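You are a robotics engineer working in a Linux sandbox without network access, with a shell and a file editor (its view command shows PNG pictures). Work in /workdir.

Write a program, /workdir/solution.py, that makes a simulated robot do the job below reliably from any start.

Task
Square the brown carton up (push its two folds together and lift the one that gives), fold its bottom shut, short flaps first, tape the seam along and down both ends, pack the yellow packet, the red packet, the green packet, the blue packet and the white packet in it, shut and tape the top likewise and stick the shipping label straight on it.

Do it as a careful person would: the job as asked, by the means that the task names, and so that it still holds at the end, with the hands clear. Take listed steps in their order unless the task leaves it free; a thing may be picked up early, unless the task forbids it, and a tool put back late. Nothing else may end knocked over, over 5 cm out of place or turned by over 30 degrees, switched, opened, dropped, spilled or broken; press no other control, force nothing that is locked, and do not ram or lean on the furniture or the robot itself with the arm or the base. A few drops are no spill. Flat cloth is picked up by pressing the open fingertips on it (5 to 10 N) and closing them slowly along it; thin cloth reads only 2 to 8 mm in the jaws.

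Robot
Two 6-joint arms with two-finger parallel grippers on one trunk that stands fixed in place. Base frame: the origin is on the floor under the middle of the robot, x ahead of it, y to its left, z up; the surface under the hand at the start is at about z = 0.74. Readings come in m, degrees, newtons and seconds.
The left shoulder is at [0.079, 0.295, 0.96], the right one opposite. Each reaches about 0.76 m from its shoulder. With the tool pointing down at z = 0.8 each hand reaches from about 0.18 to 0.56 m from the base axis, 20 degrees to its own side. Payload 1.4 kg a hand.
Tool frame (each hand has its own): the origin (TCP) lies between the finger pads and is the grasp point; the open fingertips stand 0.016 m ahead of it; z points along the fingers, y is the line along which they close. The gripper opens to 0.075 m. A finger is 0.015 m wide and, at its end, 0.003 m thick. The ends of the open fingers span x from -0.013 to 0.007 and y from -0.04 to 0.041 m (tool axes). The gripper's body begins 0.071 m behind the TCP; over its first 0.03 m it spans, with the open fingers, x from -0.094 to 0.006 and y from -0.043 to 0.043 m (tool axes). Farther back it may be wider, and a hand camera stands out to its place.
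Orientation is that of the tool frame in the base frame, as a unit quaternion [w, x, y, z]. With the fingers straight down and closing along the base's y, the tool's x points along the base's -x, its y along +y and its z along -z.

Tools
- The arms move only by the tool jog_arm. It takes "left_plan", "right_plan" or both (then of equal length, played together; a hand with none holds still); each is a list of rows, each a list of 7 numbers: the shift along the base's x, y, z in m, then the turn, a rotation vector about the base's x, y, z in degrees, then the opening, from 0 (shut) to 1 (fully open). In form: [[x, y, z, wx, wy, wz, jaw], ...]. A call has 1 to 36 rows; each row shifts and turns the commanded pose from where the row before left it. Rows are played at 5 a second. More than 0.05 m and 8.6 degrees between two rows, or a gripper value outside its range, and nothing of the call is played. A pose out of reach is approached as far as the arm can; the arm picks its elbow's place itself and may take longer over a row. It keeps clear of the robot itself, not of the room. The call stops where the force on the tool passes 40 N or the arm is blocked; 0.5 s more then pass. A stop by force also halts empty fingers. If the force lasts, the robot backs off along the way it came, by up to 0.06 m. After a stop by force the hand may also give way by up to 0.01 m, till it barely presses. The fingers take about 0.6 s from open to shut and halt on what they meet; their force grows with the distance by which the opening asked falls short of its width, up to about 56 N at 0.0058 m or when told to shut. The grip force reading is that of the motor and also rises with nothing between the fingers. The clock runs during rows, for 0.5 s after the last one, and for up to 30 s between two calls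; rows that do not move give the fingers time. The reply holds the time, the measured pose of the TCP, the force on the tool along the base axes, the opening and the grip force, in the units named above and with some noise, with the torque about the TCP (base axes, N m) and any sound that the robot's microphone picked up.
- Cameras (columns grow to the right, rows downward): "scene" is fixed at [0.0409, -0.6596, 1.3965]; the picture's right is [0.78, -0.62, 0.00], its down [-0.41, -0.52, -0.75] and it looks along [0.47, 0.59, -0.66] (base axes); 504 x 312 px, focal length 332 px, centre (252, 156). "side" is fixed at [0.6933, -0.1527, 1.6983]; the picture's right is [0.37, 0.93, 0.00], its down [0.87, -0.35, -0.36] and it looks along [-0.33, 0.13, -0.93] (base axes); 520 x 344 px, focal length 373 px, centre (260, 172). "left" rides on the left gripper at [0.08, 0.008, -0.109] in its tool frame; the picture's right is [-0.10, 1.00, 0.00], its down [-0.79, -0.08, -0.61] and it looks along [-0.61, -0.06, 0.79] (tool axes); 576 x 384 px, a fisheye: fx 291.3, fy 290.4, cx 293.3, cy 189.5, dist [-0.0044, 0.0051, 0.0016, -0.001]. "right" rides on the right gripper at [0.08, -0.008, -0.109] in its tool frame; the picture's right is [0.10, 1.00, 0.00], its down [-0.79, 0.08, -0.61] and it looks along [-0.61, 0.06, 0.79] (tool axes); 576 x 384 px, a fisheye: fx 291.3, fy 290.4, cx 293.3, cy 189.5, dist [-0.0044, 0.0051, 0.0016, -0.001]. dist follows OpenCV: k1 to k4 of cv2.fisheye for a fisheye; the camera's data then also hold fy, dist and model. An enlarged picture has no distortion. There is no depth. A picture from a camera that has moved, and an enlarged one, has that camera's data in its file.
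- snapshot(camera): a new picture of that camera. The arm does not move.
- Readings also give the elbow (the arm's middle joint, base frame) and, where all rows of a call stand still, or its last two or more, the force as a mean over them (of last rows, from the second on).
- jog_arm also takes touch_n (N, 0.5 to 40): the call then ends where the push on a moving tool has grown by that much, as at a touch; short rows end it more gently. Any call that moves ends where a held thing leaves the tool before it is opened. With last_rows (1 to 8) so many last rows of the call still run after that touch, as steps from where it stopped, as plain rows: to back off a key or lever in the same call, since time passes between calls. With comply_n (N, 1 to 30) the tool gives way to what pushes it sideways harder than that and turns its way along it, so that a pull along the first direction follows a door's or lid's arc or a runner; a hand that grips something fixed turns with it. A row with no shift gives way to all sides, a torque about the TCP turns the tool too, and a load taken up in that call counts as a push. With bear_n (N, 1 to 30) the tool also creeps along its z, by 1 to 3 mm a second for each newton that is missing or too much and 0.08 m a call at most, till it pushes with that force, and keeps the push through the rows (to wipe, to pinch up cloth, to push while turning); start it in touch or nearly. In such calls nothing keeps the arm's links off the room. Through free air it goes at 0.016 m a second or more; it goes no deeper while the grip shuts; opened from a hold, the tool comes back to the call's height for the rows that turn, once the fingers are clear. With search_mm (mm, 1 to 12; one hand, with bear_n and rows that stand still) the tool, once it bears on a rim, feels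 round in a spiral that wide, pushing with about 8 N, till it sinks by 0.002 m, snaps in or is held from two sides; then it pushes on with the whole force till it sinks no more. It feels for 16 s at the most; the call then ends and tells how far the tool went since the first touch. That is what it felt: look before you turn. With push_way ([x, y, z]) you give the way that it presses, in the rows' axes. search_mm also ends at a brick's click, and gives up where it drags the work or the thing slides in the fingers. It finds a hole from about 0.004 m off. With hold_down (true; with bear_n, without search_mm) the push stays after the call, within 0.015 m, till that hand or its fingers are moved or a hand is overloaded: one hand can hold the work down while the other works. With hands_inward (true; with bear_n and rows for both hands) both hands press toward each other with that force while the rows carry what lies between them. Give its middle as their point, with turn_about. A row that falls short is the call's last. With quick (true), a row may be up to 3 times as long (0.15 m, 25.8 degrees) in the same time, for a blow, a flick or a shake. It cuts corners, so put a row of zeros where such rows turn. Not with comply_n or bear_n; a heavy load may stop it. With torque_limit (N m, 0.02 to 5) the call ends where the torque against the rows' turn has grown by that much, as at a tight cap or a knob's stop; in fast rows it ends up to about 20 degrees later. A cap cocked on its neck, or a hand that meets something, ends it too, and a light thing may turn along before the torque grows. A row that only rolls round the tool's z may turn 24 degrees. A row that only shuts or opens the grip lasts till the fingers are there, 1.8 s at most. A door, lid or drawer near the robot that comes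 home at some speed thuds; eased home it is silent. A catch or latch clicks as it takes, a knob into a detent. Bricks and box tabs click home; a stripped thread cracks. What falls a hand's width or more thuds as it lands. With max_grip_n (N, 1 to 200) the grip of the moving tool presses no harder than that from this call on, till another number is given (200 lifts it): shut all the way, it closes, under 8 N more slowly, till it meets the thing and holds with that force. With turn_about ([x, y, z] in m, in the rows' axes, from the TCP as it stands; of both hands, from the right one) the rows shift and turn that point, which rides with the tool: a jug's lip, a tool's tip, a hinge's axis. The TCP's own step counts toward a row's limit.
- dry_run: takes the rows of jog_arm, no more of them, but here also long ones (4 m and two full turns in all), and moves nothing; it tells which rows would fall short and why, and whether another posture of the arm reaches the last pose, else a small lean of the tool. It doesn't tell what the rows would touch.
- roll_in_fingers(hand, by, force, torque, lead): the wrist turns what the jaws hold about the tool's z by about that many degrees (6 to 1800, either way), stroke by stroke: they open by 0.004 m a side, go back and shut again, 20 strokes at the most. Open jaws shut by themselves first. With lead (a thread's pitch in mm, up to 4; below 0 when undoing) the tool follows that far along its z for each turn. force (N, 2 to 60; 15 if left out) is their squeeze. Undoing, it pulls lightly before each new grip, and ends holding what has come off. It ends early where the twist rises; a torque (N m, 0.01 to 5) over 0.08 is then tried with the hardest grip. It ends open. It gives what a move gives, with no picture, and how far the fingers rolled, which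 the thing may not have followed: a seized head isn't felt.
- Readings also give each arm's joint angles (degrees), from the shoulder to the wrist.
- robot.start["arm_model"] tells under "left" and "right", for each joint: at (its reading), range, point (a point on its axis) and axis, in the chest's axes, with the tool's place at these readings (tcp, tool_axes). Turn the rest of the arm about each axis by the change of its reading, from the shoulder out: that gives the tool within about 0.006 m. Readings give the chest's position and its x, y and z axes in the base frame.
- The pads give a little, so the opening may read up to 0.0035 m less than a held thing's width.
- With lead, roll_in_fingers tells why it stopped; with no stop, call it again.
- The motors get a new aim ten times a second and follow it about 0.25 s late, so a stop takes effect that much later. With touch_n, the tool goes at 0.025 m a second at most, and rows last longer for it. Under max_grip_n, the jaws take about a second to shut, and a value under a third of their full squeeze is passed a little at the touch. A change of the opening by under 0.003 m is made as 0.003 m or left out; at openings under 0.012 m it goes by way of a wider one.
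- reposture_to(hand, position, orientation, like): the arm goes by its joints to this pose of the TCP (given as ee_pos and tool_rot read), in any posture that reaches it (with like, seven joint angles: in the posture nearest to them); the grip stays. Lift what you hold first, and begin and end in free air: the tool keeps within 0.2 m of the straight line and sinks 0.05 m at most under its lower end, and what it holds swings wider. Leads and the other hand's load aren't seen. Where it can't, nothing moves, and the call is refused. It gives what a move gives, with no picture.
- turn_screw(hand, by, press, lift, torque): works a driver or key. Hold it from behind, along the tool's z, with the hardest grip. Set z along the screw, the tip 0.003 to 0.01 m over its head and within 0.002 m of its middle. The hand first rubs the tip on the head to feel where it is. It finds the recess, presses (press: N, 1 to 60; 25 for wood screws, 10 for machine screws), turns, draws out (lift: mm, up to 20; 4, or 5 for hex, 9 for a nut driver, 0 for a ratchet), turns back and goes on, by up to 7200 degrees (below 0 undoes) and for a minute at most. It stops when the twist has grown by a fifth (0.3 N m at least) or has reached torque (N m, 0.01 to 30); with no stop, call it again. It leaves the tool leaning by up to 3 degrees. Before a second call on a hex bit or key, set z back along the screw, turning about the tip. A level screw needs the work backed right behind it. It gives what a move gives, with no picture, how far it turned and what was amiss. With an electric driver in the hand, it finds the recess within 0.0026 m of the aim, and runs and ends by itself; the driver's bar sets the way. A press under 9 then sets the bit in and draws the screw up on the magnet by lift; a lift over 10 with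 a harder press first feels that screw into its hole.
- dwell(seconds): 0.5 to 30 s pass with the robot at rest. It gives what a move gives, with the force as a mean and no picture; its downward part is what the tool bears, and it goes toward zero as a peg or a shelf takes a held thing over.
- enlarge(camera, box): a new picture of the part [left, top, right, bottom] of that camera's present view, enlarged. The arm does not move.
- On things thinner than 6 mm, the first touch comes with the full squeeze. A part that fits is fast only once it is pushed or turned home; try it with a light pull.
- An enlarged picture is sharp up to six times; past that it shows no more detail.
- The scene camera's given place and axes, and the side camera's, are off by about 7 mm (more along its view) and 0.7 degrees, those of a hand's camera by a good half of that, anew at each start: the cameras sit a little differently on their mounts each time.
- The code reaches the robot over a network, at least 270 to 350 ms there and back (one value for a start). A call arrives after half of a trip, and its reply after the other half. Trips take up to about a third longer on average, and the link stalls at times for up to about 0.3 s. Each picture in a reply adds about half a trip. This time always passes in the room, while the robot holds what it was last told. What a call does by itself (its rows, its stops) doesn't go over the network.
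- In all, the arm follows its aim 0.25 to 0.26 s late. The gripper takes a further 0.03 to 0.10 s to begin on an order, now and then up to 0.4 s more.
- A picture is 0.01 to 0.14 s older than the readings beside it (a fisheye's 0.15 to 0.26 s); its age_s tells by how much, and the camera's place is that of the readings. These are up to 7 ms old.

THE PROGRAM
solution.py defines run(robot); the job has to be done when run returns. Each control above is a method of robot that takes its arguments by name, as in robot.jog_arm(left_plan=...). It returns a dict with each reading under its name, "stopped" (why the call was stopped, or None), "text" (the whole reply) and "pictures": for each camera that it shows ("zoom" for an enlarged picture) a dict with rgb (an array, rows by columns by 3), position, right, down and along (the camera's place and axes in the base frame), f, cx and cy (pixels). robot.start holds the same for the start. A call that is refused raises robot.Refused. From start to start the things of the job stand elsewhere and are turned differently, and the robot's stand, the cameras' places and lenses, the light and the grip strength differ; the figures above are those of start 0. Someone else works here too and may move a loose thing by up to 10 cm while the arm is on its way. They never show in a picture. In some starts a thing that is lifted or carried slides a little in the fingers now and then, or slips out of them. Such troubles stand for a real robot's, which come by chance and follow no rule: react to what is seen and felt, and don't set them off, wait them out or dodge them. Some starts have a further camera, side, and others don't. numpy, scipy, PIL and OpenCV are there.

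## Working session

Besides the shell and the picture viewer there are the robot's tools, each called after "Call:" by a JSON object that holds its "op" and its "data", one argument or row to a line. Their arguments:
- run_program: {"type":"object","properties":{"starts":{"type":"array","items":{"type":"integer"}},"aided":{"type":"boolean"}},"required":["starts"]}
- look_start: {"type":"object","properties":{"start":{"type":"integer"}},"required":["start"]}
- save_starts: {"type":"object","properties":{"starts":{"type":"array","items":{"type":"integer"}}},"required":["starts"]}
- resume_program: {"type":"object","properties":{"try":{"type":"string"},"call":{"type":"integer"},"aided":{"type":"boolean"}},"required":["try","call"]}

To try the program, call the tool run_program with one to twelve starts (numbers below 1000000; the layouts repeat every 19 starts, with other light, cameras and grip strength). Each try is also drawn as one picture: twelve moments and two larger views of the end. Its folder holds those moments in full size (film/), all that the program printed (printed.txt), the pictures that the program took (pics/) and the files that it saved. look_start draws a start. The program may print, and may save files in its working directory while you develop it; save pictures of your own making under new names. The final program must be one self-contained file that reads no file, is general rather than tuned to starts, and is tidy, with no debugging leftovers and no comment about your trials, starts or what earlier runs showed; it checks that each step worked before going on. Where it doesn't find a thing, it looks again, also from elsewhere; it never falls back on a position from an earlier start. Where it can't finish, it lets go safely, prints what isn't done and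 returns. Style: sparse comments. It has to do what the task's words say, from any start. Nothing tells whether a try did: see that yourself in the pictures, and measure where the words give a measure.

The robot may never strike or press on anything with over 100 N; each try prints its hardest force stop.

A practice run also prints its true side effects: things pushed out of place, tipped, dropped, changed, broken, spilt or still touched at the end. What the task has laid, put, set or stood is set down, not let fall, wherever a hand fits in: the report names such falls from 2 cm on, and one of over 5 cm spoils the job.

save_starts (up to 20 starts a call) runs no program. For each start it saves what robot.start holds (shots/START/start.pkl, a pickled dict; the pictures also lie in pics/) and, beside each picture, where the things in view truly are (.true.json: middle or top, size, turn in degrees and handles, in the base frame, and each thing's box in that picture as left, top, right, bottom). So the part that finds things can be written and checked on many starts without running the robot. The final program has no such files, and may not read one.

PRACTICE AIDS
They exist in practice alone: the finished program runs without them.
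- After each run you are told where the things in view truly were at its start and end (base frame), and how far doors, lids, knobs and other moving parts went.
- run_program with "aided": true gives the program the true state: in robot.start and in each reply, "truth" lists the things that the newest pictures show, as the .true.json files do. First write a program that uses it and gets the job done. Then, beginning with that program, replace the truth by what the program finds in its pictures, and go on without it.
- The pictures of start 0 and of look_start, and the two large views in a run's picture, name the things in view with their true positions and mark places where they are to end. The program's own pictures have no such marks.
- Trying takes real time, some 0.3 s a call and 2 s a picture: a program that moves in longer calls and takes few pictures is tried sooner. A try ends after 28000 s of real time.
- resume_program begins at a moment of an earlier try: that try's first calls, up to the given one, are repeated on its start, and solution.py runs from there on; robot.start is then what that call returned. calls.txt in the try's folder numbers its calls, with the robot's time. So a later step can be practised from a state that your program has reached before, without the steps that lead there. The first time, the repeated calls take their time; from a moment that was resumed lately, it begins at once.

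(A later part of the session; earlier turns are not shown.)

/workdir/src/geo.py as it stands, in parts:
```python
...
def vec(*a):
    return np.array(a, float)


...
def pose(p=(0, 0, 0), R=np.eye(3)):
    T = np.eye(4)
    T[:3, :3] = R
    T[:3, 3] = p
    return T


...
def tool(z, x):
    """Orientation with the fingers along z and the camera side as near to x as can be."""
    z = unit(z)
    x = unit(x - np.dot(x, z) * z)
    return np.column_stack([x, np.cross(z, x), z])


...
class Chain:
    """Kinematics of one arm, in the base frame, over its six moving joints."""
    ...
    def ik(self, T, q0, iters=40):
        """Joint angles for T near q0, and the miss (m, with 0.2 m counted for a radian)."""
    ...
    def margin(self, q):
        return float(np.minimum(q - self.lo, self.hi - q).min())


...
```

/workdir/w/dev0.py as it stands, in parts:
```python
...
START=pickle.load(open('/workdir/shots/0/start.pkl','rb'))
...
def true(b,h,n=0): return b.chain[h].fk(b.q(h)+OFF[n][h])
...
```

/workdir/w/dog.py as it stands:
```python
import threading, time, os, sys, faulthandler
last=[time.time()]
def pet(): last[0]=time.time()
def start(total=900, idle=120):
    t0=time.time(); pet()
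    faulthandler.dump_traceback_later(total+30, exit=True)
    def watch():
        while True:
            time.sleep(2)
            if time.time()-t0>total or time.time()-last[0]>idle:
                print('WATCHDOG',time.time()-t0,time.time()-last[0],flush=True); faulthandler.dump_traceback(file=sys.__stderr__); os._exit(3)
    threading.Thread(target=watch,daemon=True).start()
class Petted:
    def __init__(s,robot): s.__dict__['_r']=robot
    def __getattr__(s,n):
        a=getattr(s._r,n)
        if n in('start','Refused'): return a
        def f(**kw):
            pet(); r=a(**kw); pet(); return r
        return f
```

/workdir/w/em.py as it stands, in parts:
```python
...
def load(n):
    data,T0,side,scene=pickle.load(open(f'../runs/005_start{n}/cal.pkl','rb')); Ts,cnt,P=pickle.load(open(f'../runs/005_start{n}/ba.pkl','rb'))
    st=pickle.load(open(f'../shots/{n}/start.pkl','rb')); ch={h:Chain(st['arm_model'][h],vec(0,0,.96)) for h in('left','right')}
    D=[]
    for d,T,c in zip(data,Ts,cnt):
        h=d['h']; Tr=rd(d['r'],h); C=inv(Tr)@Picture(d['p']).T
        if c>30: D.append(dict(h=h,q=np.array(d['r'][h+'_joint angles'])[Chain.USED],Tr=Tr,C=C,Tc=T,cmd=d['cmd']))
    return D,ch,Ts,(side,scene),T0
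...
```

View /workdir/w/a.png

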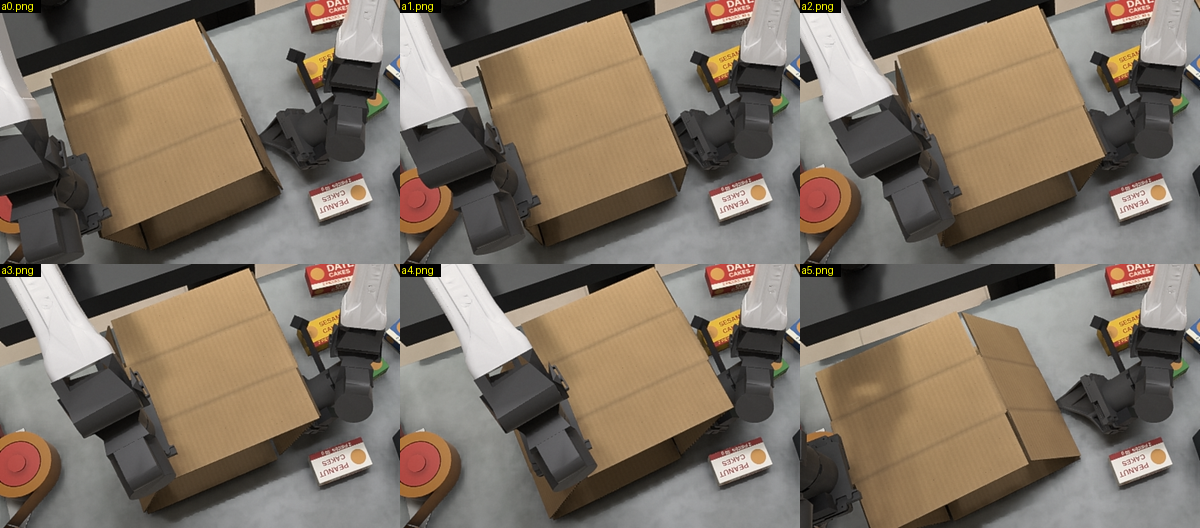

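```bash
cd /workdir
cat >> w/dev0.py <<'E'
def clamp_pose(sg,u,half,gam,phi,ctr):
    # sg +1 right, -1 left; u carton long axis to the right; phi 0 forward .. 90 down
    v=np.cross(Z,u); a=v*math.cos(math.radians(phi))-Z*math.sin(math.radians(phi))
    z=-sg*u*math.cos(math.radians(gam))+a*math.sin(math.radians(gam))
    R=tool(z,-sg*u)
    return pose(ctr+sg*u*half-R@vec(.006,0,.016),R)
def anyik(ch,T,seeds=([0,30,90,30,90,0],[0,30,110,-40,60,80],[0,30,110,-40,120,-80],[0,40,90,0,40,100],[0,40,90,0,140,-100],[0,30,110,-40,60,-80],[0,30,110,-40,120,80])):
    best=None
    for s in seeds:
        q,m=ch.ik(T,np.array(s,float),60); sc=(m>.001,-ch.margin(q) if m<=.001 else m)
        if best is None or sc<best[0]: best=(sc,q,m)
    return best[1],best[2]
E
cd w; cat > t1.py <<'E'
from dev0 import *
ch={h:Chain(START['arm_model'][h],vec(0,0,.96)) for h in('left','right')}
for ctr in (vec(.37,-.14,.85),vec(.45,-.22,.85),vec(.32,-.05,.85)):
  for gam in (25,40):
    for h,sg in(('left',-1),('right',1)):
        print(ctr,gam,h[0],end=' ')
        for phi in (-45,-20,0,45,90,135):
            q,m=anyik(ch[h],clamp_pose(sg,-Y,.12,gam,phi,ctr)); print('%d:%s'%(phi,str(q[3:].round().astype(int)) if m<.002 else 'x'),end=' ')
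        print()
E
python3 t1.py
```

```text
[ 0.37 -0.14  0.85] 25 l -45:x -20:x 0:x 45:[-68  46 114] 90:x 135:x 
[ 0.37 -0.14  0.85] 25 r -45:x -20:x 0:x 45:[47 19 15] 90:[70 35 42] 135:x 
[ 0.37 -0.14  0.85] 40 l -45:x -20:x 0:x 45:[-57  64 113] 90:x 135:x 
[ 0.37 -0.14  0.85] 40 r -45:x -20:x 0:x 45:[12 27 45] 90:[58 45 57] 135:x 
[ 0.45 -0.22  0.85] 25 l -45:x -20:x 0:[-83  56  90] 45:[-51  51 117] 90:x 135:x 
[ 0.45 -0.22  0.85] 25 r -45:x -20:x 0:x 45:[81 22  4] 90:x 135:x 
[ 0.45 -0.22  0.85] 40 l -45:x -20:x 0:x 45:[-41  68 115] 90:x 135:x 
[ 0.45 -0.22  0.85] 40 r -45:x -20:x 0:x 45:[39 27 34] 90:[83 48 50] 135:x 
[ 0.32 -0.05  0.85] 25 l -45:x -20:x 0:x 45:[-72  33 103] 90:[-13  27 112] 135:[ 44  20 109] 
[ 0.32 -0.05  0.85] 25 r -45:x -20:x 0:x 45:[-13  18  58] 90:[39 28 63] 135:[74 34 76] 
[ 0.32 -0.05  0.85] 40 l -45:x -20:x 0:x 45:[-64  52 104] 90:[  6  42 109] 135:[ 62  33 103] 
[ 0.32 -0.05  0.85] 40 r -45:x -20:x 0:x 45:[-31  33  75] 90:[34 41 76] 135:[78 46 83] 
```

```bash
cd /workdir; ls; ls w src runs; cat solution.py
```

```text
last
pics
runs
shots
solution.py
src
start0
w
runs:
002_start0
003_start0
004_start2
005_start0
005_start1
005_start17
005_start8
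006_start0
007_start0
008_start0
009_start0
010_start0
011_start0

src:
__pycache__
geo.py

w:
__pycache__
a.png
b.png
ba.py
c.png
dev0.py
dog.py
em.py
fake0.py
gv.py
mont.py
t1.py
import sys; sys.path.insert(0,'/workdir/w')
from dev0 import *
def run(robot):
    sys.stdout=open('log.txt','w',buffering=1)
    b=Bot(robot,400)
    u=level(-89); v=np.cross(Z,u); c=vec(.377,-.099,.74)
    Lf=c-u*.12+v*.03
    RR=lambda a:rot(v,a)@tool(-Z,-v)
    L=lambda s,a=20,z=.0:fix(b,'left',tip(Lf+u*s+Z*z,RR(-a)))
    R=lambda s,z,a:fix(b,'right',tip(Lf+u*s+Z*z+v*.005,RR(a)))
    pol=lambda s0,d,be,a:R(s0+d*math.cos(math.radians(be))+.006*math.sin(math.radians(be)),d*math.sin(math.radians(be)),a)
    b.cmd={'left':L(.012,z=-.006),'right':pol(0,.32,26,4)}
    b.go2(L(.004,20,.02),pol(0,.32,28,4),step=.004)
    b.go2(L(.085,50,.018),pol(.08,.31,31,0),step=.008,turn=3); b.carton(); b.zoomat('side',c+Z*.08+u*.05,.22,'a0')
    for k,(d,be) in enumerate(((.275,34),(.25,37),(.23,39),(.21,41))):
        b.go2(L(.085,58,.014),pol(.08,d,be,0),step=.008); b.carton()
        b.zoomat('side',c+Z*.08+u*.05,.22,'a%d'%(k+1))
        b.go('right',pol(.08,.33,30,0),step=.008); b.carton()
    b.go('right',pol(.08,.37,26,0),step=.008); b.carton()
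    b.robot.dwell(seconds=20); b.carton();b.zoomat('side',c+Z*.08+u*.05,.22,'a5')
```

```bash
cd /workdir; cat src/geo.py; cat w/dev0.py; cat w/fake0.py; cat w/t1.py
```

```text
import math

import cv2
import numpy as np
from scipy.optimize import least_squares
from scipy.spatial.transform import Rotation

X, Y, Z = np.eye(3)


def vec(*a):
    return np.array(a, float)


def unit(v):
    v = np.asarray(v, float)
    return v / (np.linalg.norm(v) + 1e-12)


def rotv(v):
    return cv2.Rodrigues(np.asarray(v, float))[0]


def rot(axis, deg):
    return rotv(unit(axis) * math.radians(deg))


def logr(R):
    return Rotation.from_matrix(R).as_rotvec()


def angle(R):
    return math.degrees(math.acos(min(1.0, max(-1.0, (np.trace(R) - 1) / 2))))


def pose(p=(0, 0, 0), R=np.eye(3)):
    T = np.eye(4)
    T[:3, :3] = R
    T[:3, 3] = p
    return T


def inv(T):
    R = T[:3, :3].T
    return pose(-R @ T[:3, 3], R)


def apply(T, P):
    return np.asarray(P, float) @ T[:3, :3].T + T[:3, 3]


def about(point, axis, deg):
    R = rot(axis, deg)
    return pose(point - R @ point, R)


def shifted(T, d):
    return pose(T[:3, 3] + d, T[:3, :3])


def tool(z, x):
    """Orientation with the fingers along z and the camera side as near to x as can be."""
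    z = unit(z)
    x = unit(x - np.dot(x, z) * z)
    return np.column_stack([x, np.cross(z, x), z])


def blend(A, B, s):
    w = logr(B[:3, :3] @ A[:3, :3].T)
    return pose(A[:3, 3] + s * (B[:3, 3] - A[:3, 3]), rotv(s * w) @ A[:3, :3])


def wrap(a, period=360.0):
    return (a + period / 2) % period - period / 2


def heading(v):
    return math.degrees(math.atan2(v[1], v[0]))


def level(deg):
    return vec(math.cos(math.radians(deg)), math.sin(math.radians(deg)), 0)


class Chain:
    """Kinematics of one arm, in the base frame, over its six moving joints."""
    USED = [0, 1, 3, 4, 5, 6]

    def __init__(self, model, chest):
        u = self.USED
        self.at = np.array(model['at'])[u]
        self.lo, self.hi = np.array(model['range'])[u].T
        self.point = np.array(model['point'])[u] + chest
        self.axis = np.array([unit(a) for a in np.array(model['axis'])[u]])
        U, _, V = np.linalg.svd(np.array(model['tool_axes']).T)
        self.home = pose(np.array(model['tcp']) + chest, U @ V)

    def frames(self, q):
        R, t = np.eye(3), np.zeros(3)
        pts, axes = np.empty((6, 3)), np.empty((6, 3))
        for i, d in enumerate(np.radians(q - self.at)):
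            pts[i], axes[i] = R @ self.point[i] + t, R @ self.axis[i]
            R = R @ rotv(self.axis[i] * d)
            t = pts[i] - R @ self.point[i]
        return pose(t, R) @ self.home, pts, axes

    def fk(self, q):
        return self.frames(q)[0]

    def ik(self, T, q0, iters=40):
        """Joint angles for T near q0, and the miss (m, with 0.2 m counted for a radian)."""
        q = np.array(q0, float)
        for _ in range(iters):
            F, pts, axes = self.frames(q)
            e = np.r_[T[:3, 3] - F[:3, 3], 0.2 * cv2.Rodrigues(T[:3, :3] @ F[:3, :3].T)[0].ravel()]
            miss = np.linalg.norm(e)
            if miss < 2e-4:
                break
            J = np.vstack([np.cross(axes, F[:3, 3] - pts).T, 0.2 * axes.T])
            d = np.degrees(np.linalg.solve(J.T @ J + 1e-4 * np.eye(6), J.T @ e))
            new = np.clip(q + d * min(1, 25 / (np.abs(d).max() + 1e-9)), self.lo, self.hi)
            if np.abs(new - q).max() < 0.01:
                break
            q = new
        return q, miss

    def margin(self, q):
        return float(np.minimum(q - self.lo, self.hi - q).min())


class Picture:
    """An image with its camera; T is the camera's pose (x right, y down, z along)."""

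    def __init__(self, p):
        self.rgb = np.ascontiguousarray(p['rgb'])
        self.h, self.w = self.rgb.shape[:2]
        U, _, V = np.linalg.svd(np.column_stack([p['right'], p['down'], p['along']]))
        self.T = pose(p['position'], U @ V)
        self.f = vec(p['f'], p.get('fy', p['f']))
        self.c = vec(p['cx'], p['cy']) - 0.5
        self.k = np.array(p['dist']) if p.get('model') == 'fisheye' else None

    def _bend(self, th):
        t2 = th * th
        return th * (1 + t2 * (self.k[0] + t2 * (self.k[1] + t2 * (self.k[2] + t2 * self.k[3]))))

    def pixels(self, C):
        if self.k is None:
            return C[..., :2] / np.maximum(C[..., 2:], 1e-3) * self.f + self.c
        r = np.hypot(C[..., 0], C[..., 1]) + 1e-12
        th = np.minimum(np.arctan2(r, C[..., 2]), 1.6)
        return C[..., :2] * (self._bend(th) / r)[..., None] * self.f + self.c

    def project(self, P, T=None):
        T = self.T if T is None else T
        return self.pixels((np.asarray(P, float) - T[:3, 3]) @ T[:3, :3])

    def rays(self, uv):
        m = (np.asarray(uv, float) - self.c) / self.f
        if self.k is None:
            d = np.concatenate([m, np.ones_like(m[..., :1])], -1)
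            d /= np.linalg.norm(d, axis=-1, keepdims=True)
        else:
            r = np.hypot(m[..., 0], m[..., 1]) + 1e-12
            th = r.copy()
            for _ in range(5):
                th += r - self._bend(th)
            d = np.concatenate([m * (np.sin(th) / r)[..., None], np.cos(th)[..., None]], -1)
        return d @ self.T[:3, :3].T

    def on_plane(self, uv, point, normal=Z):
        d, o = self.rays(uv), self.T[:3, 3]
        return o + d * (np.dot(point - o, normal) / (d @ normal))[..., None]
import sys, pickle, time, json
sys.path.insert(0,'/workdir/src')
from geo import *
import dog, re
np.set_printoptions(precision=4,suppress=True,linewidth=160)
START=pickle.load(open('/workdir/shots/0/start.pkl','rb'))
DOWN=tool(-Z,-X)
def rd(r,h):
    w,x,y,z=r[h+'_tool_rot']
    return pose(r[h+'_ee_pos'],Rotation.from_quat([x,y,z,w]).as_matrix())
class Bot:
    def __init__(s,robot,limit=900):
        dog.start(limit); robot=dog.Petted(robot)
        s.robot=robot; s.r=robot.start
        if 'left_ee_pos' not in s.r: s.r=robot.dwell(seconds=0.5)
        am=robot.start.get('arm_model',START['arm_model'])
        s.chain={h:Chain(am[h],vec(0,0,.96)) for h in ('left','right')}
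        s.cmd={h:rd(s.r,h) for h in ('left','right')}
        s.jaw={h:min(1,s.r[h+'_opening']/0.075) for h in ('left','right')}
        s.log=[]; s.n=0
    def T(s,h): return rd(s.r,h)
    def q(s,h): return np.array(s.r[h+'_joint angles'])[Chain.USED]
    def F(s,h): return np.array(s.r[h+'_ft_force'])
    def play(s,paths,jaw={},step=0.03,turn=7,hold=0,show=True,**kw):
        # paths: hand -> list of poses
        hs=list(paths); n=len(paths[hs[0]]); rows={h:[] for h in hs}; cur={h:s.cmd[h] for h in hs}; seq={h:[] for h in hs}
        for h in hs: s.jaw[h]=jaw.get(h,s.jaw[h])
        for i in range(n):
            m=max(1,*[math.ceil(max(np.linalg.norm(paths[h][i][:3,3]-cur[h][:3,3])/step,angle(paths[h][i][:3,:3]@cur[h][:3,:3].T)/turn)-1e-6) for h in hs])
            for h in hs:
                A=cur[h]
                for k in range(1,m+1):
                    B=blend(A,paths[h][i],k/m)
                    rows[h].append([*map(float,B[:3,3]-cur[h][:3,3]),*map(float,np.degrees(logr(B[:3,:3]@cur[h][:3,:3].T))),float(s.jaw[h])]); cur[h]=B; seq[h].append(B)
        for h in hs:
            rows[h]+=[[0]*6+[float(s.jaw[h])]]*hold; seq[h]+=[cur[h]]*hold
        N=len(rows[hs[0]])
        for a in range(0,N,36):
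            s.r=s.robot.jog_arm(**{h+'_plan':rows[h][a:a+36] for h in hs},**kw)
            if s.r['stopped']:
                print('STOP',s.r['stopped'])
                for h in hs: s.cmd[h]=s.T(h)
                break
            m=re.search(r'out of reach.*?row (\d+)',s.r['text'])
            if m:
                for h in hs: s.cmd[h]=s.T(h)
                break
            for h in hs: s.cmd[h]=seq[h][min(a+35,N-1)]
        extra=[l for l in s.r['text'].split('\n') if not l.startswith(('left_','right_','time_s','chest','left joints allow','right joints allow'))]
        if extra: print('   >>',extra)
        if show:
            for h in hs: s.show(h)
        return s.r
    def show(s,h):
        T=s.T(h)
        print('t%.0f %s p%s e%s er%.1f F%s o%.4f g%.0f q%s'%(s.r['time_s'],h[0],np.round(T[:3,3],3),np.round((T[:3,3]-s.cmd[h][:3,3])*1000,0),angle(T[:3,:3]@s.cmd[h][:3,:3].T),s.F(h),s.r[h+'_opening'],s.r[h+'_finger_force'],np.round(s.q(h)).astype(int)))
    def go(s,h,T,jaw=None,**kw):
        return s.play({h:T if isinstance(T,list) else [T]},{} if jaw is None else {h:jaw},**kw)
    def go2(s,L,R,**kw):
        return s.play({'left':L if isinstance(L,list) else [L],'right':R if isinstance(R,list) else [R]},**kw)
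    def rel(s,h,d,**kw): return s.go(h,shifted(s.cmd[h],np.array(d,float)),**kw)
    def snap(s,cam,name=None):
        r=s.robot.snapshot(camera=cam); p=r['pictures'][cam]; s.truth=r.get('truth')
        if name: cv2.imwrite(name+'.png',p['rgb'][...,::-1])
        return p
    def zoom(s,cam,box,name=None):
        r=s.robot.enlarge(camera=cam,box=[int(b) for b in box]); p=r['pictures']['zoom']; s.truth=r.get('truth')
        if name: cv2.imwrite(name+'.png',p['rgb'][...,::-1])
        return p
    def zoomat(s,cam,P,rad,name=None):
        if not hasattr(s,'cams'): s.cams={}
        if cam not in s.cams or cam in('left','right'): s.cams[cam]=Picture(s.snap(cam))
        c=s.cams[cam]; uv=c.project(P); r=rad/np.linalg.norm(P-c.T[:3,3])*c.f[0]
        return s.zoom(cam,[max(0,uv[0]-r*1.5),max(0,uv[1]-r),min(c.w,uv[0]+r*1.5),min(c.h,uv[1]+r)],name)
    def things(s,cams=('side','scene')):
        T={}
        for c in cams:
            s.snap(c)
            for t in s.truth: T[t['name'].replace('brown ','')]=t
        return T
    def carton(s,cams=('side','scene')):
        T=s.things(cams); c=T.get('carton',{})
        print('   carton',c.get('centre'),'yaw',c.get('yaw'),'tilt',c.get('tilt'),{k[7:].replace(' flap','').replace('bottom','B').replace('top','T'):t['now'] for k,t in sorted(T.items()) if k.startswith('carton ') and 'now' in t})
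        return T
OFF={0:{'left':vec(-.2,.3,-.3,.9,.1,-.2),'right':vec(-.6,.2,0,.4,-1.2,2.8)}}
def fix(b,h,T,n=0):
    c=b.chain[h]; q,m=c.ik(T,b.q(h),80)
    if m>.002: print('IK miss',h,round(m,3),q.round())
    return c.fk(q-OFF[n][h])
def true(b,h,n=0): return b.chain[h].fk(b.q(h)+OFF[n][h])
def tip(p,R): return pose(np.array(p,float)-R[:,2]*.016,R)
def clamp_pose(sg,u,half,gam,phi,ctr):
    # sg +1 right, -1 left; u carton long axis to the right; phi 0 forward .. 90 down
    v=np.cross(Z,u); a=v*math.cos(math.radians(phi))-Z*math.sin(math.radians(phi))
    z=-sg*u*math.cos(math.radians(gam))+a*math.sin(math.radians(gam))
    R=tool(z,-sg*u)
    return pose(ctr+sg*u*half-R@vec(.006,0,.016),R)
def anyik(ch,T,seeds=([0,30,90,30,90,0],[0,30,110,-40,60,80],[0,30,110,-40,120,-80],[0,40,90,0,40,100],[0,40,90,0,140,-100],[0,30,110,-40,60,-80],[0,30,110,-40,120,80])):
    best=None
    for s in seeds:
        q,m=ch.ik(T,np.array(s,float),60); sc=(m>.001,-ch.margin(q) if m<=.001 else m)
        if best is None or sc<best[0]: best=(sc,q,m)
    return best[1],best[2]
from dev0 import *
class Refused(Exception): pass
class Fake:
    Refused=Refused
    def __init__(s,n=0):
        s.start=pickle.load(open(f'/workdir/shots/{n}/start.pkl','rb')); s.n=n
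        s.ch={h:Chain(s.start['arm_model'][h],vec(0,0,.96)) for h in('left','right')}
        s.q={h:s.ch[h].at.copy() for h in s.ch}; s.c={h:s.ch[h].fk(s.q[h]) for h in s.ch}; s.t=0; s.j={h:1 for h in s.ch}
    def rep(s,txt=''):
        r=dict(stopped=None,text=txt,time_s=s.t,pictures={})
        for h in s.ch:
            T=s.ch[h].fk(s.q[h]); x,y,z,w=Rotation.from_matrix(T[:3,:3]).as_quat()
            r[h+'_ee_pos']=list(T[:3,3]); r[h+'_tool_rot']=[w,x,y,z]; r[h+'_ft_force']=[0,0,0]; r[h+'_opening']=s.j[h]*.075; r[h+'_finger_force']=0; r[h+'_mean force']=[0,0,0]; r[h+'_wrist_torque']=[0,0,0]
            r[h+'_joint angles']=list(np.insert(s.q[h],2,0))
        return r
    def jog_arm(s,left_plan=None,right_plan=None,**kw):
        P={h:p for h,p in(('left',left_plan),('right',right_plan)) if p}
        for i in range(len(list(P.values())[0])):
            s.t+=.2
            for h,p in P.items():
                r=np.array(p[i]); assert np.linalg.norm(r[:3])<=.05 and np.linalg.norm(r[3:6])<=8.6 or kw.get('quick') or np.linalg.norm(r[3:6])<=24
                s.c[h]=pose(s.c[h][:3,3]+r[:3],rotv(np.radians(r[3:6]))@s.c[h][:3,:3]); s.j[h]=r[6]
                s.q[h],m=s.ch[h].ik(s.c[h],s.q[h])
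                if m>.003:
                    s.c[h]=s.ch[h].fk(s.q[h]); return s.rep(f'{h} hand out of reach: row {i+1} miss {m:.3f} q {s.q[h].round()}')
        s.t+=.8
        return s.rep()
    def dwell(s,seconds): s.t+=seconds; return s.rep()
    def snapshot(s,camera): return dict(pictures={camera:s.start['pictures'][camera]},truth=json.load(open(f'/workdir/shots/{s.n}/pics/000_{camera}.true.json'))['things'])
    def enlarge(s,camera,box): return dict(pictures={'zoom':s.start['pictures'][camera]})
    def reposture_to(s,hand,position,orientation,like=None):
        w,x,y,z=orientation; s.c[hand]=pose(position,Rotation.from_quat([x,y,z,w]).as_matrix())
        s.q[hand],m=s.ch[hand].ik(s.c[hand],s.ch[hand].at if like is None else np.array(like)[Chain.USED],100); print('repost miss',m); return s.rep()
if __name__=='__main__':
    import os; sys.path.insert(0,'/workdir'); os.makedirs('/tmp/fk',exist_ok=True); os.chdir('/tmp/fk')
    import solution; solution.run(Fake(int(sys.argv[1]) if len(sys.argv)>1 else 0))
from dev0 import *
ch={h:Chain(START['arm_model'][h],vec(0,0,.96)) for h in('left','right')}
for ctr in (vec(.37,-.14,.85),vec(.45,-.22,.85),vec(.32,-.05,.85)):
  for gam in (25,40):
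    for h,sg in(('left',-1),('right',1)):
        print(ctr,gam,h[0],end=' ')
        for phi in (-45,-20,0,45,90,135):
            q,m=anyik(ch[h],clamp_pose(sg,-Y,.12,gam,phi,ctr)); print('%d:%s'%(phi,str(q[3:].round().astype(int)) if m<.002 else 'x'),end=' ')
        print()
```

View /workdir/start0/pics/000_scene.png

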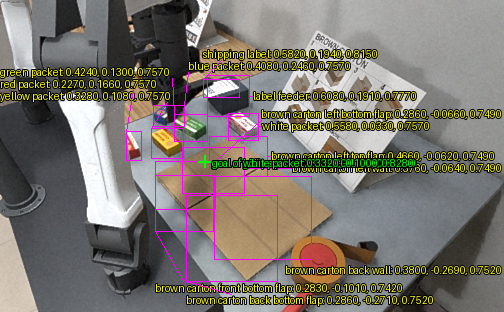

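View /workdir/start0/pics/000_side.png

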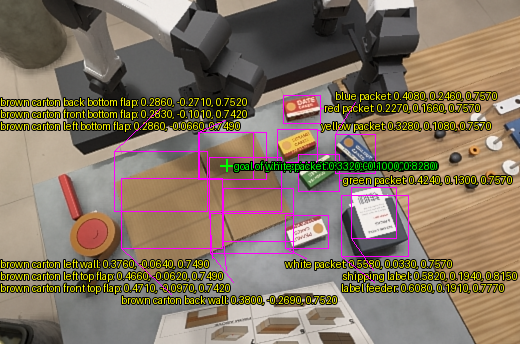

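```bash
cd /workdir; python3 -c "
import json
for t in json.load(open('shots/0/pics/000_side.true.json'))['things']:
    t.pop('box',None); print(t)
"; ls runs/011_start0 runs/011_start0/*; cat runs/011_start0/printed.txt | tail -30; tail -5 runs/011_start0/calls.txt | cut -c1-200
```

```text
{'name': 'brown carton', 'centre': [0.377, -0.099, 0.742], 'size': [0.24, 0.101, 0.004], 'yaw': -89.0, 'tilt': 0, 'foot_top_z': [0.74, 0.743]}
{'name': 'yellow packet', 'centre': [0.328, 0.108, 0.757], 'size': [0.095, 0.05, 0.034], 'yaw': 93.0, 'tilt': 0, 'foot_top_z': [0.74, 0.774]}
{'name': 'brown carton inside', 'top': [0.332, -0.1, 0.828], 'size': [0.228, 0.158], 'yaw': -89.0}
{'name': 'red packet', 'centre': [0.227, 0.166, 0.757], 'size': [0.095, 0.05, 0.034], 'yaw': 83.0, 'tilt': 0, 'foot_top_z': [0.74, 0.774]}
{'name': 'green packet', 'centre': [0.424, 0.13, 0.757], 'size': [0.095, 0.05, 0.034], 'yaw': -78.0, 'tilt': 0, 'foot_top_z': [0.74, 0.774]}
{'name': 'blue packet', 'centre': [0.408, 0.246, 0.757], 'size': [0.095, 0.05, 0.034], 'yaw': 23.0, 'tilt': 0, 'foot_top_z': [0.74, 0.774]}
{'name': 'white packet', 'centre': [0.558, 0.033, 0.757], 'size': [0.095, 0.05, 0.034], 'yaw': -92.0, 'tilt': 0, 'foot_top_z': [0.74, 0.774]}
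{'name': 'shipping label', 'centre': [0.582, 0.194, 0.815], 'size': [0.076, 0.114, 0.0], 'yaw': -97.0, 'tilt': 0, 'foot_top_z': [0.814, 0.816]}
{'name': 'brown carton left bottom flap', 'centre': [0.286, -0.066, 0.749], 'handles': [[0.252, -0.094, 0.75]], 'moves': 'turns', 'axis': [0.02, -1.0, 0.03], 'pivot': [0.329, -0.065, 0.749], 'now': 0.0, 'shut_open': [90.0, 0.0]}
{'name': 'brown carton front bottom flap', 'centre': [0.283, -0.101, 0.742], 'handles': [[0.248, -0.063, 0.742]], 'moves': 'turns', 'axis': [-0.02, 1.0, 0.0], 'pivot': [0.326, -0.1, 0.742], 'now': 0.0, 'shut_open': [90.0, 0.0]}
{'name': 'brown carton left wall', 'centre': [0.376, -0.064, 0.749], 'moves': 'turns', 'axis': [-1.0, -0.02, 0.0], 'pivot': [0.378, -0.149, 0.75], 'now': 2.0, 'shut_open': [90.0, 0.0]}
{'name': 'brown carton back bottom flap', 'centre': [0.286, -0.271, 0.752], 'handles': [[0.253, -0.311, 0.752]], 'moves': 'turns', 'axis': [0.02, -1.0, 0.0], 'pivot': [0.33, -0.27, 0.752], 'now': 0.0, 'shut_open': [90.0, 0.0]}
{'name': 'brown carton left top flap', 'centre': [0.466, -0.062, 0.749], 'handles': [[0.501, -0.062, 0.749]], 'moves': 'turns', 'axis': [-0.02, 1.0, -0.03], 'pivot': [0.423, -0.063, 0.749], 'now': 0.0, 'shut_open': [90.0, 0.0]}
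{'name': 'label feeder', 'centre': [0.608, 0.191, 0.777], 'size': [0.12, 0.118, 0.075], 'yaw': -97.0, 'tilt': 0, 'foot_top_z': [0.74, 0.815]}
{'name': 'brown carton front top flap', 'centre': [0.471, -0.097, 0.742], 'handles': [[0.506, -0.097, 0.742]], 'moves': 'turns', 'axis': [0.02, -1.0, 0.0], 'pivot': [0.428, -0.098, 0.742], 'now': 0.0, 'shut_open': [90.0, 0.0]}
{'name': 'brown carton back wall', 'centre': [0.38, -0.269, 0.752], 'moves': 'turns', 'axis': [-1.0, -0.02, 0.0], 'pivot': [0.383, -0.389, 0.75], 'now': 178.0, 'shut_open': [90.0, 0.0]}
runs/011_start0/a0.png
runs/011_start0/a1.png
runs/011_start0/a2.png
runs/011_start0/a3.png
runs/011_start0/a4.png
runs/011_start0/a5.png
runs/011_start0/calls.txt
runs/011_start0/film.png
runs/011_start0/log.txt
runs/011_start0/printed.txt
runs/011_start0/solution.py

runs/011_start0:
a0.png
a1.png
a2.png
a3.png
a4.png
a5.png
calls.txt
film
film.png
log.txt
pics
printed.txt
solution.py

runs/011_start0/film:
00_26s.png
01_34s.png
02_39s.png
03_43s.png
04_47s.png
05_56s.png
06_62s.png
07_72s.png
08_73s.png
09_76s.png
10_98s.png
11_99s.png

runs/011_start0/pics:
030_side.json
030_side.png
031_scene.json
031_scene.png
032_side.json
032_side.png
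033_zoom.json
033_zoom.png
035_side.json
035_side.png
036_scene.json
036_scene.png
037_zoom.json
037_zoom.png
039_side.json
039_side.png
040_scene.json
040_scene.png
042_side.json
042_side.png
043_scene.json
043_scene.png
044_zoom.json
044_zoom.png
046_side.json
046_side.png
047_scene.json
047_scene.png
049_side.json
049_side.png
050_scene.json
050_scene.png
051_zoom.json
051_zoom.png
053_side.json
053_side.png
054_scene.json
054_scene.png
056_side.json
056_side.png
057_scene.json
057_scene.png
058_zoom.json
058_zoom.png
060_side.json
060_side.png
062_scene.json
062_scene.png
064_side.json
064_side.png
065_scene.json
065_scene.png
068_side.json
068_side.png
069_scene.json
069_scene.png
070_zoom.json
070_zoom.png
57 76.0 s snapshot
58 97.0 s dwell
59 97.4 s snapshot
60 98.0 s snapshot
61 98.5 s enlarge
```

View /workdir/runs/011_start0/a5.png

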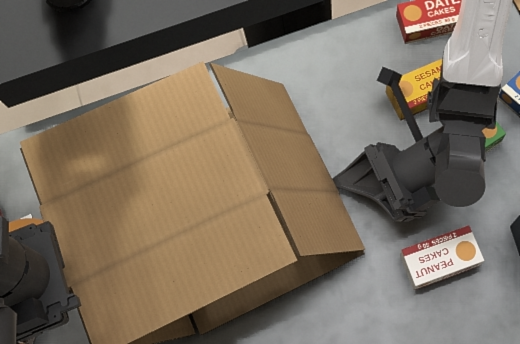

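```bash
cd /workdir; for d in 002_start0 003_start0 004_start2 006_start0 007_start0; do echo $d; ls runs/$d | tr '\n' ' '; echo; done; cat w/gv.py; cat w/mont.py
```

```text
002_start0
calls.txt film film.png pics printed.txt solution.py 
003_start0
calls.txt film film.png pics printed.txt solution.py 
004_start2
gun.png pics printed.txt sheet.png sheet2.png sheet3.png solution.py 
006_start0
calls.txt film film.png g.pkl pics printed.txt solution.py 
007_start0
a0.png a1.png a2.png a3.png a4.png a5.png calls.txt film film.png pics printed.txt solution.py 
from dev0 import *
from mont import mont
out=pickle.load(open('../runs/006_start0/g.pkl','rb')); ch=Chain(START['arm_model']['right'],vec(0,0,.96)); ims=[]
for k in (0,2,4,6):
    p,T,q=out[k]; pic=Picture(p); T=ch.fk(q+[-.6,.2,0,.4,-1.2,2.8])
    a=np.arange(-.23,.04,.00035); c=np.arange(-.125,.125,.00035)
    A,C=np.meshgrid(a,c); P=np.zeros(A.shape+(3,)); P[...,2]=A; P[...,1 if k<4 else 0]=C
    uv=pic.project(apply(T,P)).astype(np.float32); im=cv2.remap(pic.rgb,uv[...,0],uv[...,1],cv2.INTER_CUBIC); im=(255*(im/255)**.6).astype(np.uint8)
    for v in np.arange(-.22,.03,.02):
        for w in np.arange(-.12,.121,.02): cv2.circle(im,(int((v+.23)/.00035),int((w+.125)/.00035)),2 if abs(v)>1e-6 and abs(w)>1e-6 else 3,(255,0,0) if abs(v)>1e-6 and abs(w)>1e-6 else (0,255,0),-1)
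    ims.append(im); print((pic.T[:3,3]-T[:3,3])@T[:3,:3])
mont(ims,'a.png',2)
import sys, numpy as np
from PIL import Image, ImageDraw
def mont(files, out, cols=3, w=None, labels=None):
    ims=[Image.open(f).convert('RGB') if isinstance(f,str) else Image.fromarray(f) for f in files]
    if w: ims=[i.resize((w,int(i.height*w/i.width)),Image.LANCZOS) for i in ims]
    W=max(i.width for i in ims); H=max(i.height for i in ims)
    rows=(len(ims)+cols-1)//cols
    M=Image.new('RGB',(W*cols,H*rows))
    d=ImageDraw.Draw(M)
    for k,i in enumerate(ims):
        M.paste(i,((k%cols)*W,(k//cols)*H))
        lab=labels[k] if labels else (files[k].split('/')[-1] if isinstance(files[k],str) else str(k))
        d.rectangle([(k%cols)*W,(k//cols)*H,(k%cols)*W+6*len(lab)+4,(k//cols)*H+12],fill=(0,0,0))
        d.text(((k%cols)*W+2,(k//cols)*H),lab,fill=(255,255,0))
    M.save(out)
if __name__=='__main__':
    out=sys.argv[1]; cols=int(sys.argv[2]); w=int(sys.argv[3]) or None
    mont(sys.argv[4:],out,cols,w)
```

View /workdir/runs/004_start2/gun.png

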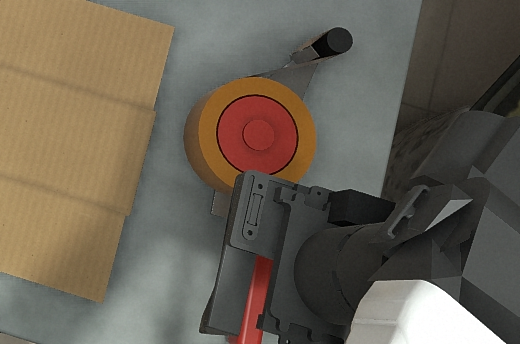

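View /workdir/runs/004_start2/sheet.png

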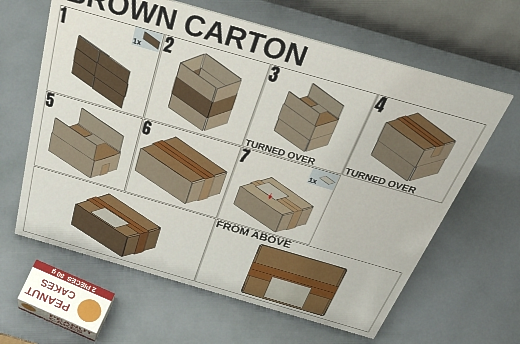

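```bash
cd /workdir; ls runs/003_start0/pics | grep png | tr '\n' ' '; ls runs/002_start0/pics | grep png | tr '\n' ' '; python3 - <<E
import json
for n in range(19):
  for c in ('side','scene','right'):
    try: T=json.load(open(f'shots/{n}/pics/000_{c}.true.json'))['things']
    except: continue
    g=[t for t in T if 'gun' in t['name'] or 'tape' in t['name']]
    if g: print(n,g); break
E
```

```text
000_left.png 000_right.png 000_scene.png 000_side.png 006_right.png 007_scene.png 000_left.png 000_right.png 000_scene.png 000_side.png 001_zoom.png 002_zoom.png 003_zoom.png 004_zoom.png 005_zoom.png 006_zoom.png 007_zoom.png 008_zoom.png 009_zoom.png 010_zoom.png 2 [{'name': 'red tape gun', 'centre': [0.418, -0.467, 0.769], 'size': [0.307, 0.125, 0.058], 'yaw': 4.0, 'tilt': 0, 'foot_top_z': [0.74, 0.798], 'handles': [[0.326, -0.491, 0.769]], 'box': [368, 168, 428, 282]}]
4 [{'name': 'red tape gun', 'centre': [0.518, -0.46, 0.769], 'size': [0.307, 0.125, 0.058], 'yaw': 7.0, 'tilt': 0, 'foot_top_z': [0.74, 0.798], 'handles': [[0.427, -0.489, 0.769]], 'box': [380, 226, 460, 332]}]
8 [{'name': 'red tape gun', 'centre': [0.397, -0.432, 0.769], 'size': [0.307, 0.125, 0.058], 'yaw': 0.0, 'tilt': 0, 'foot_top_z': [0.74, 0.798], 'handles': [[0.303, -0.449, 0.769]], 'box': [365, 100, 412, 214]}]
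```

```bash
cd /workdir; python3 w/mont.py w/a.png 4 400 runs/002_start0/pics/0*zoom.png runs/003_start0/pics/006_right.png runs/003_start0/pics/007_scene.png
```

```text
(no output)
```

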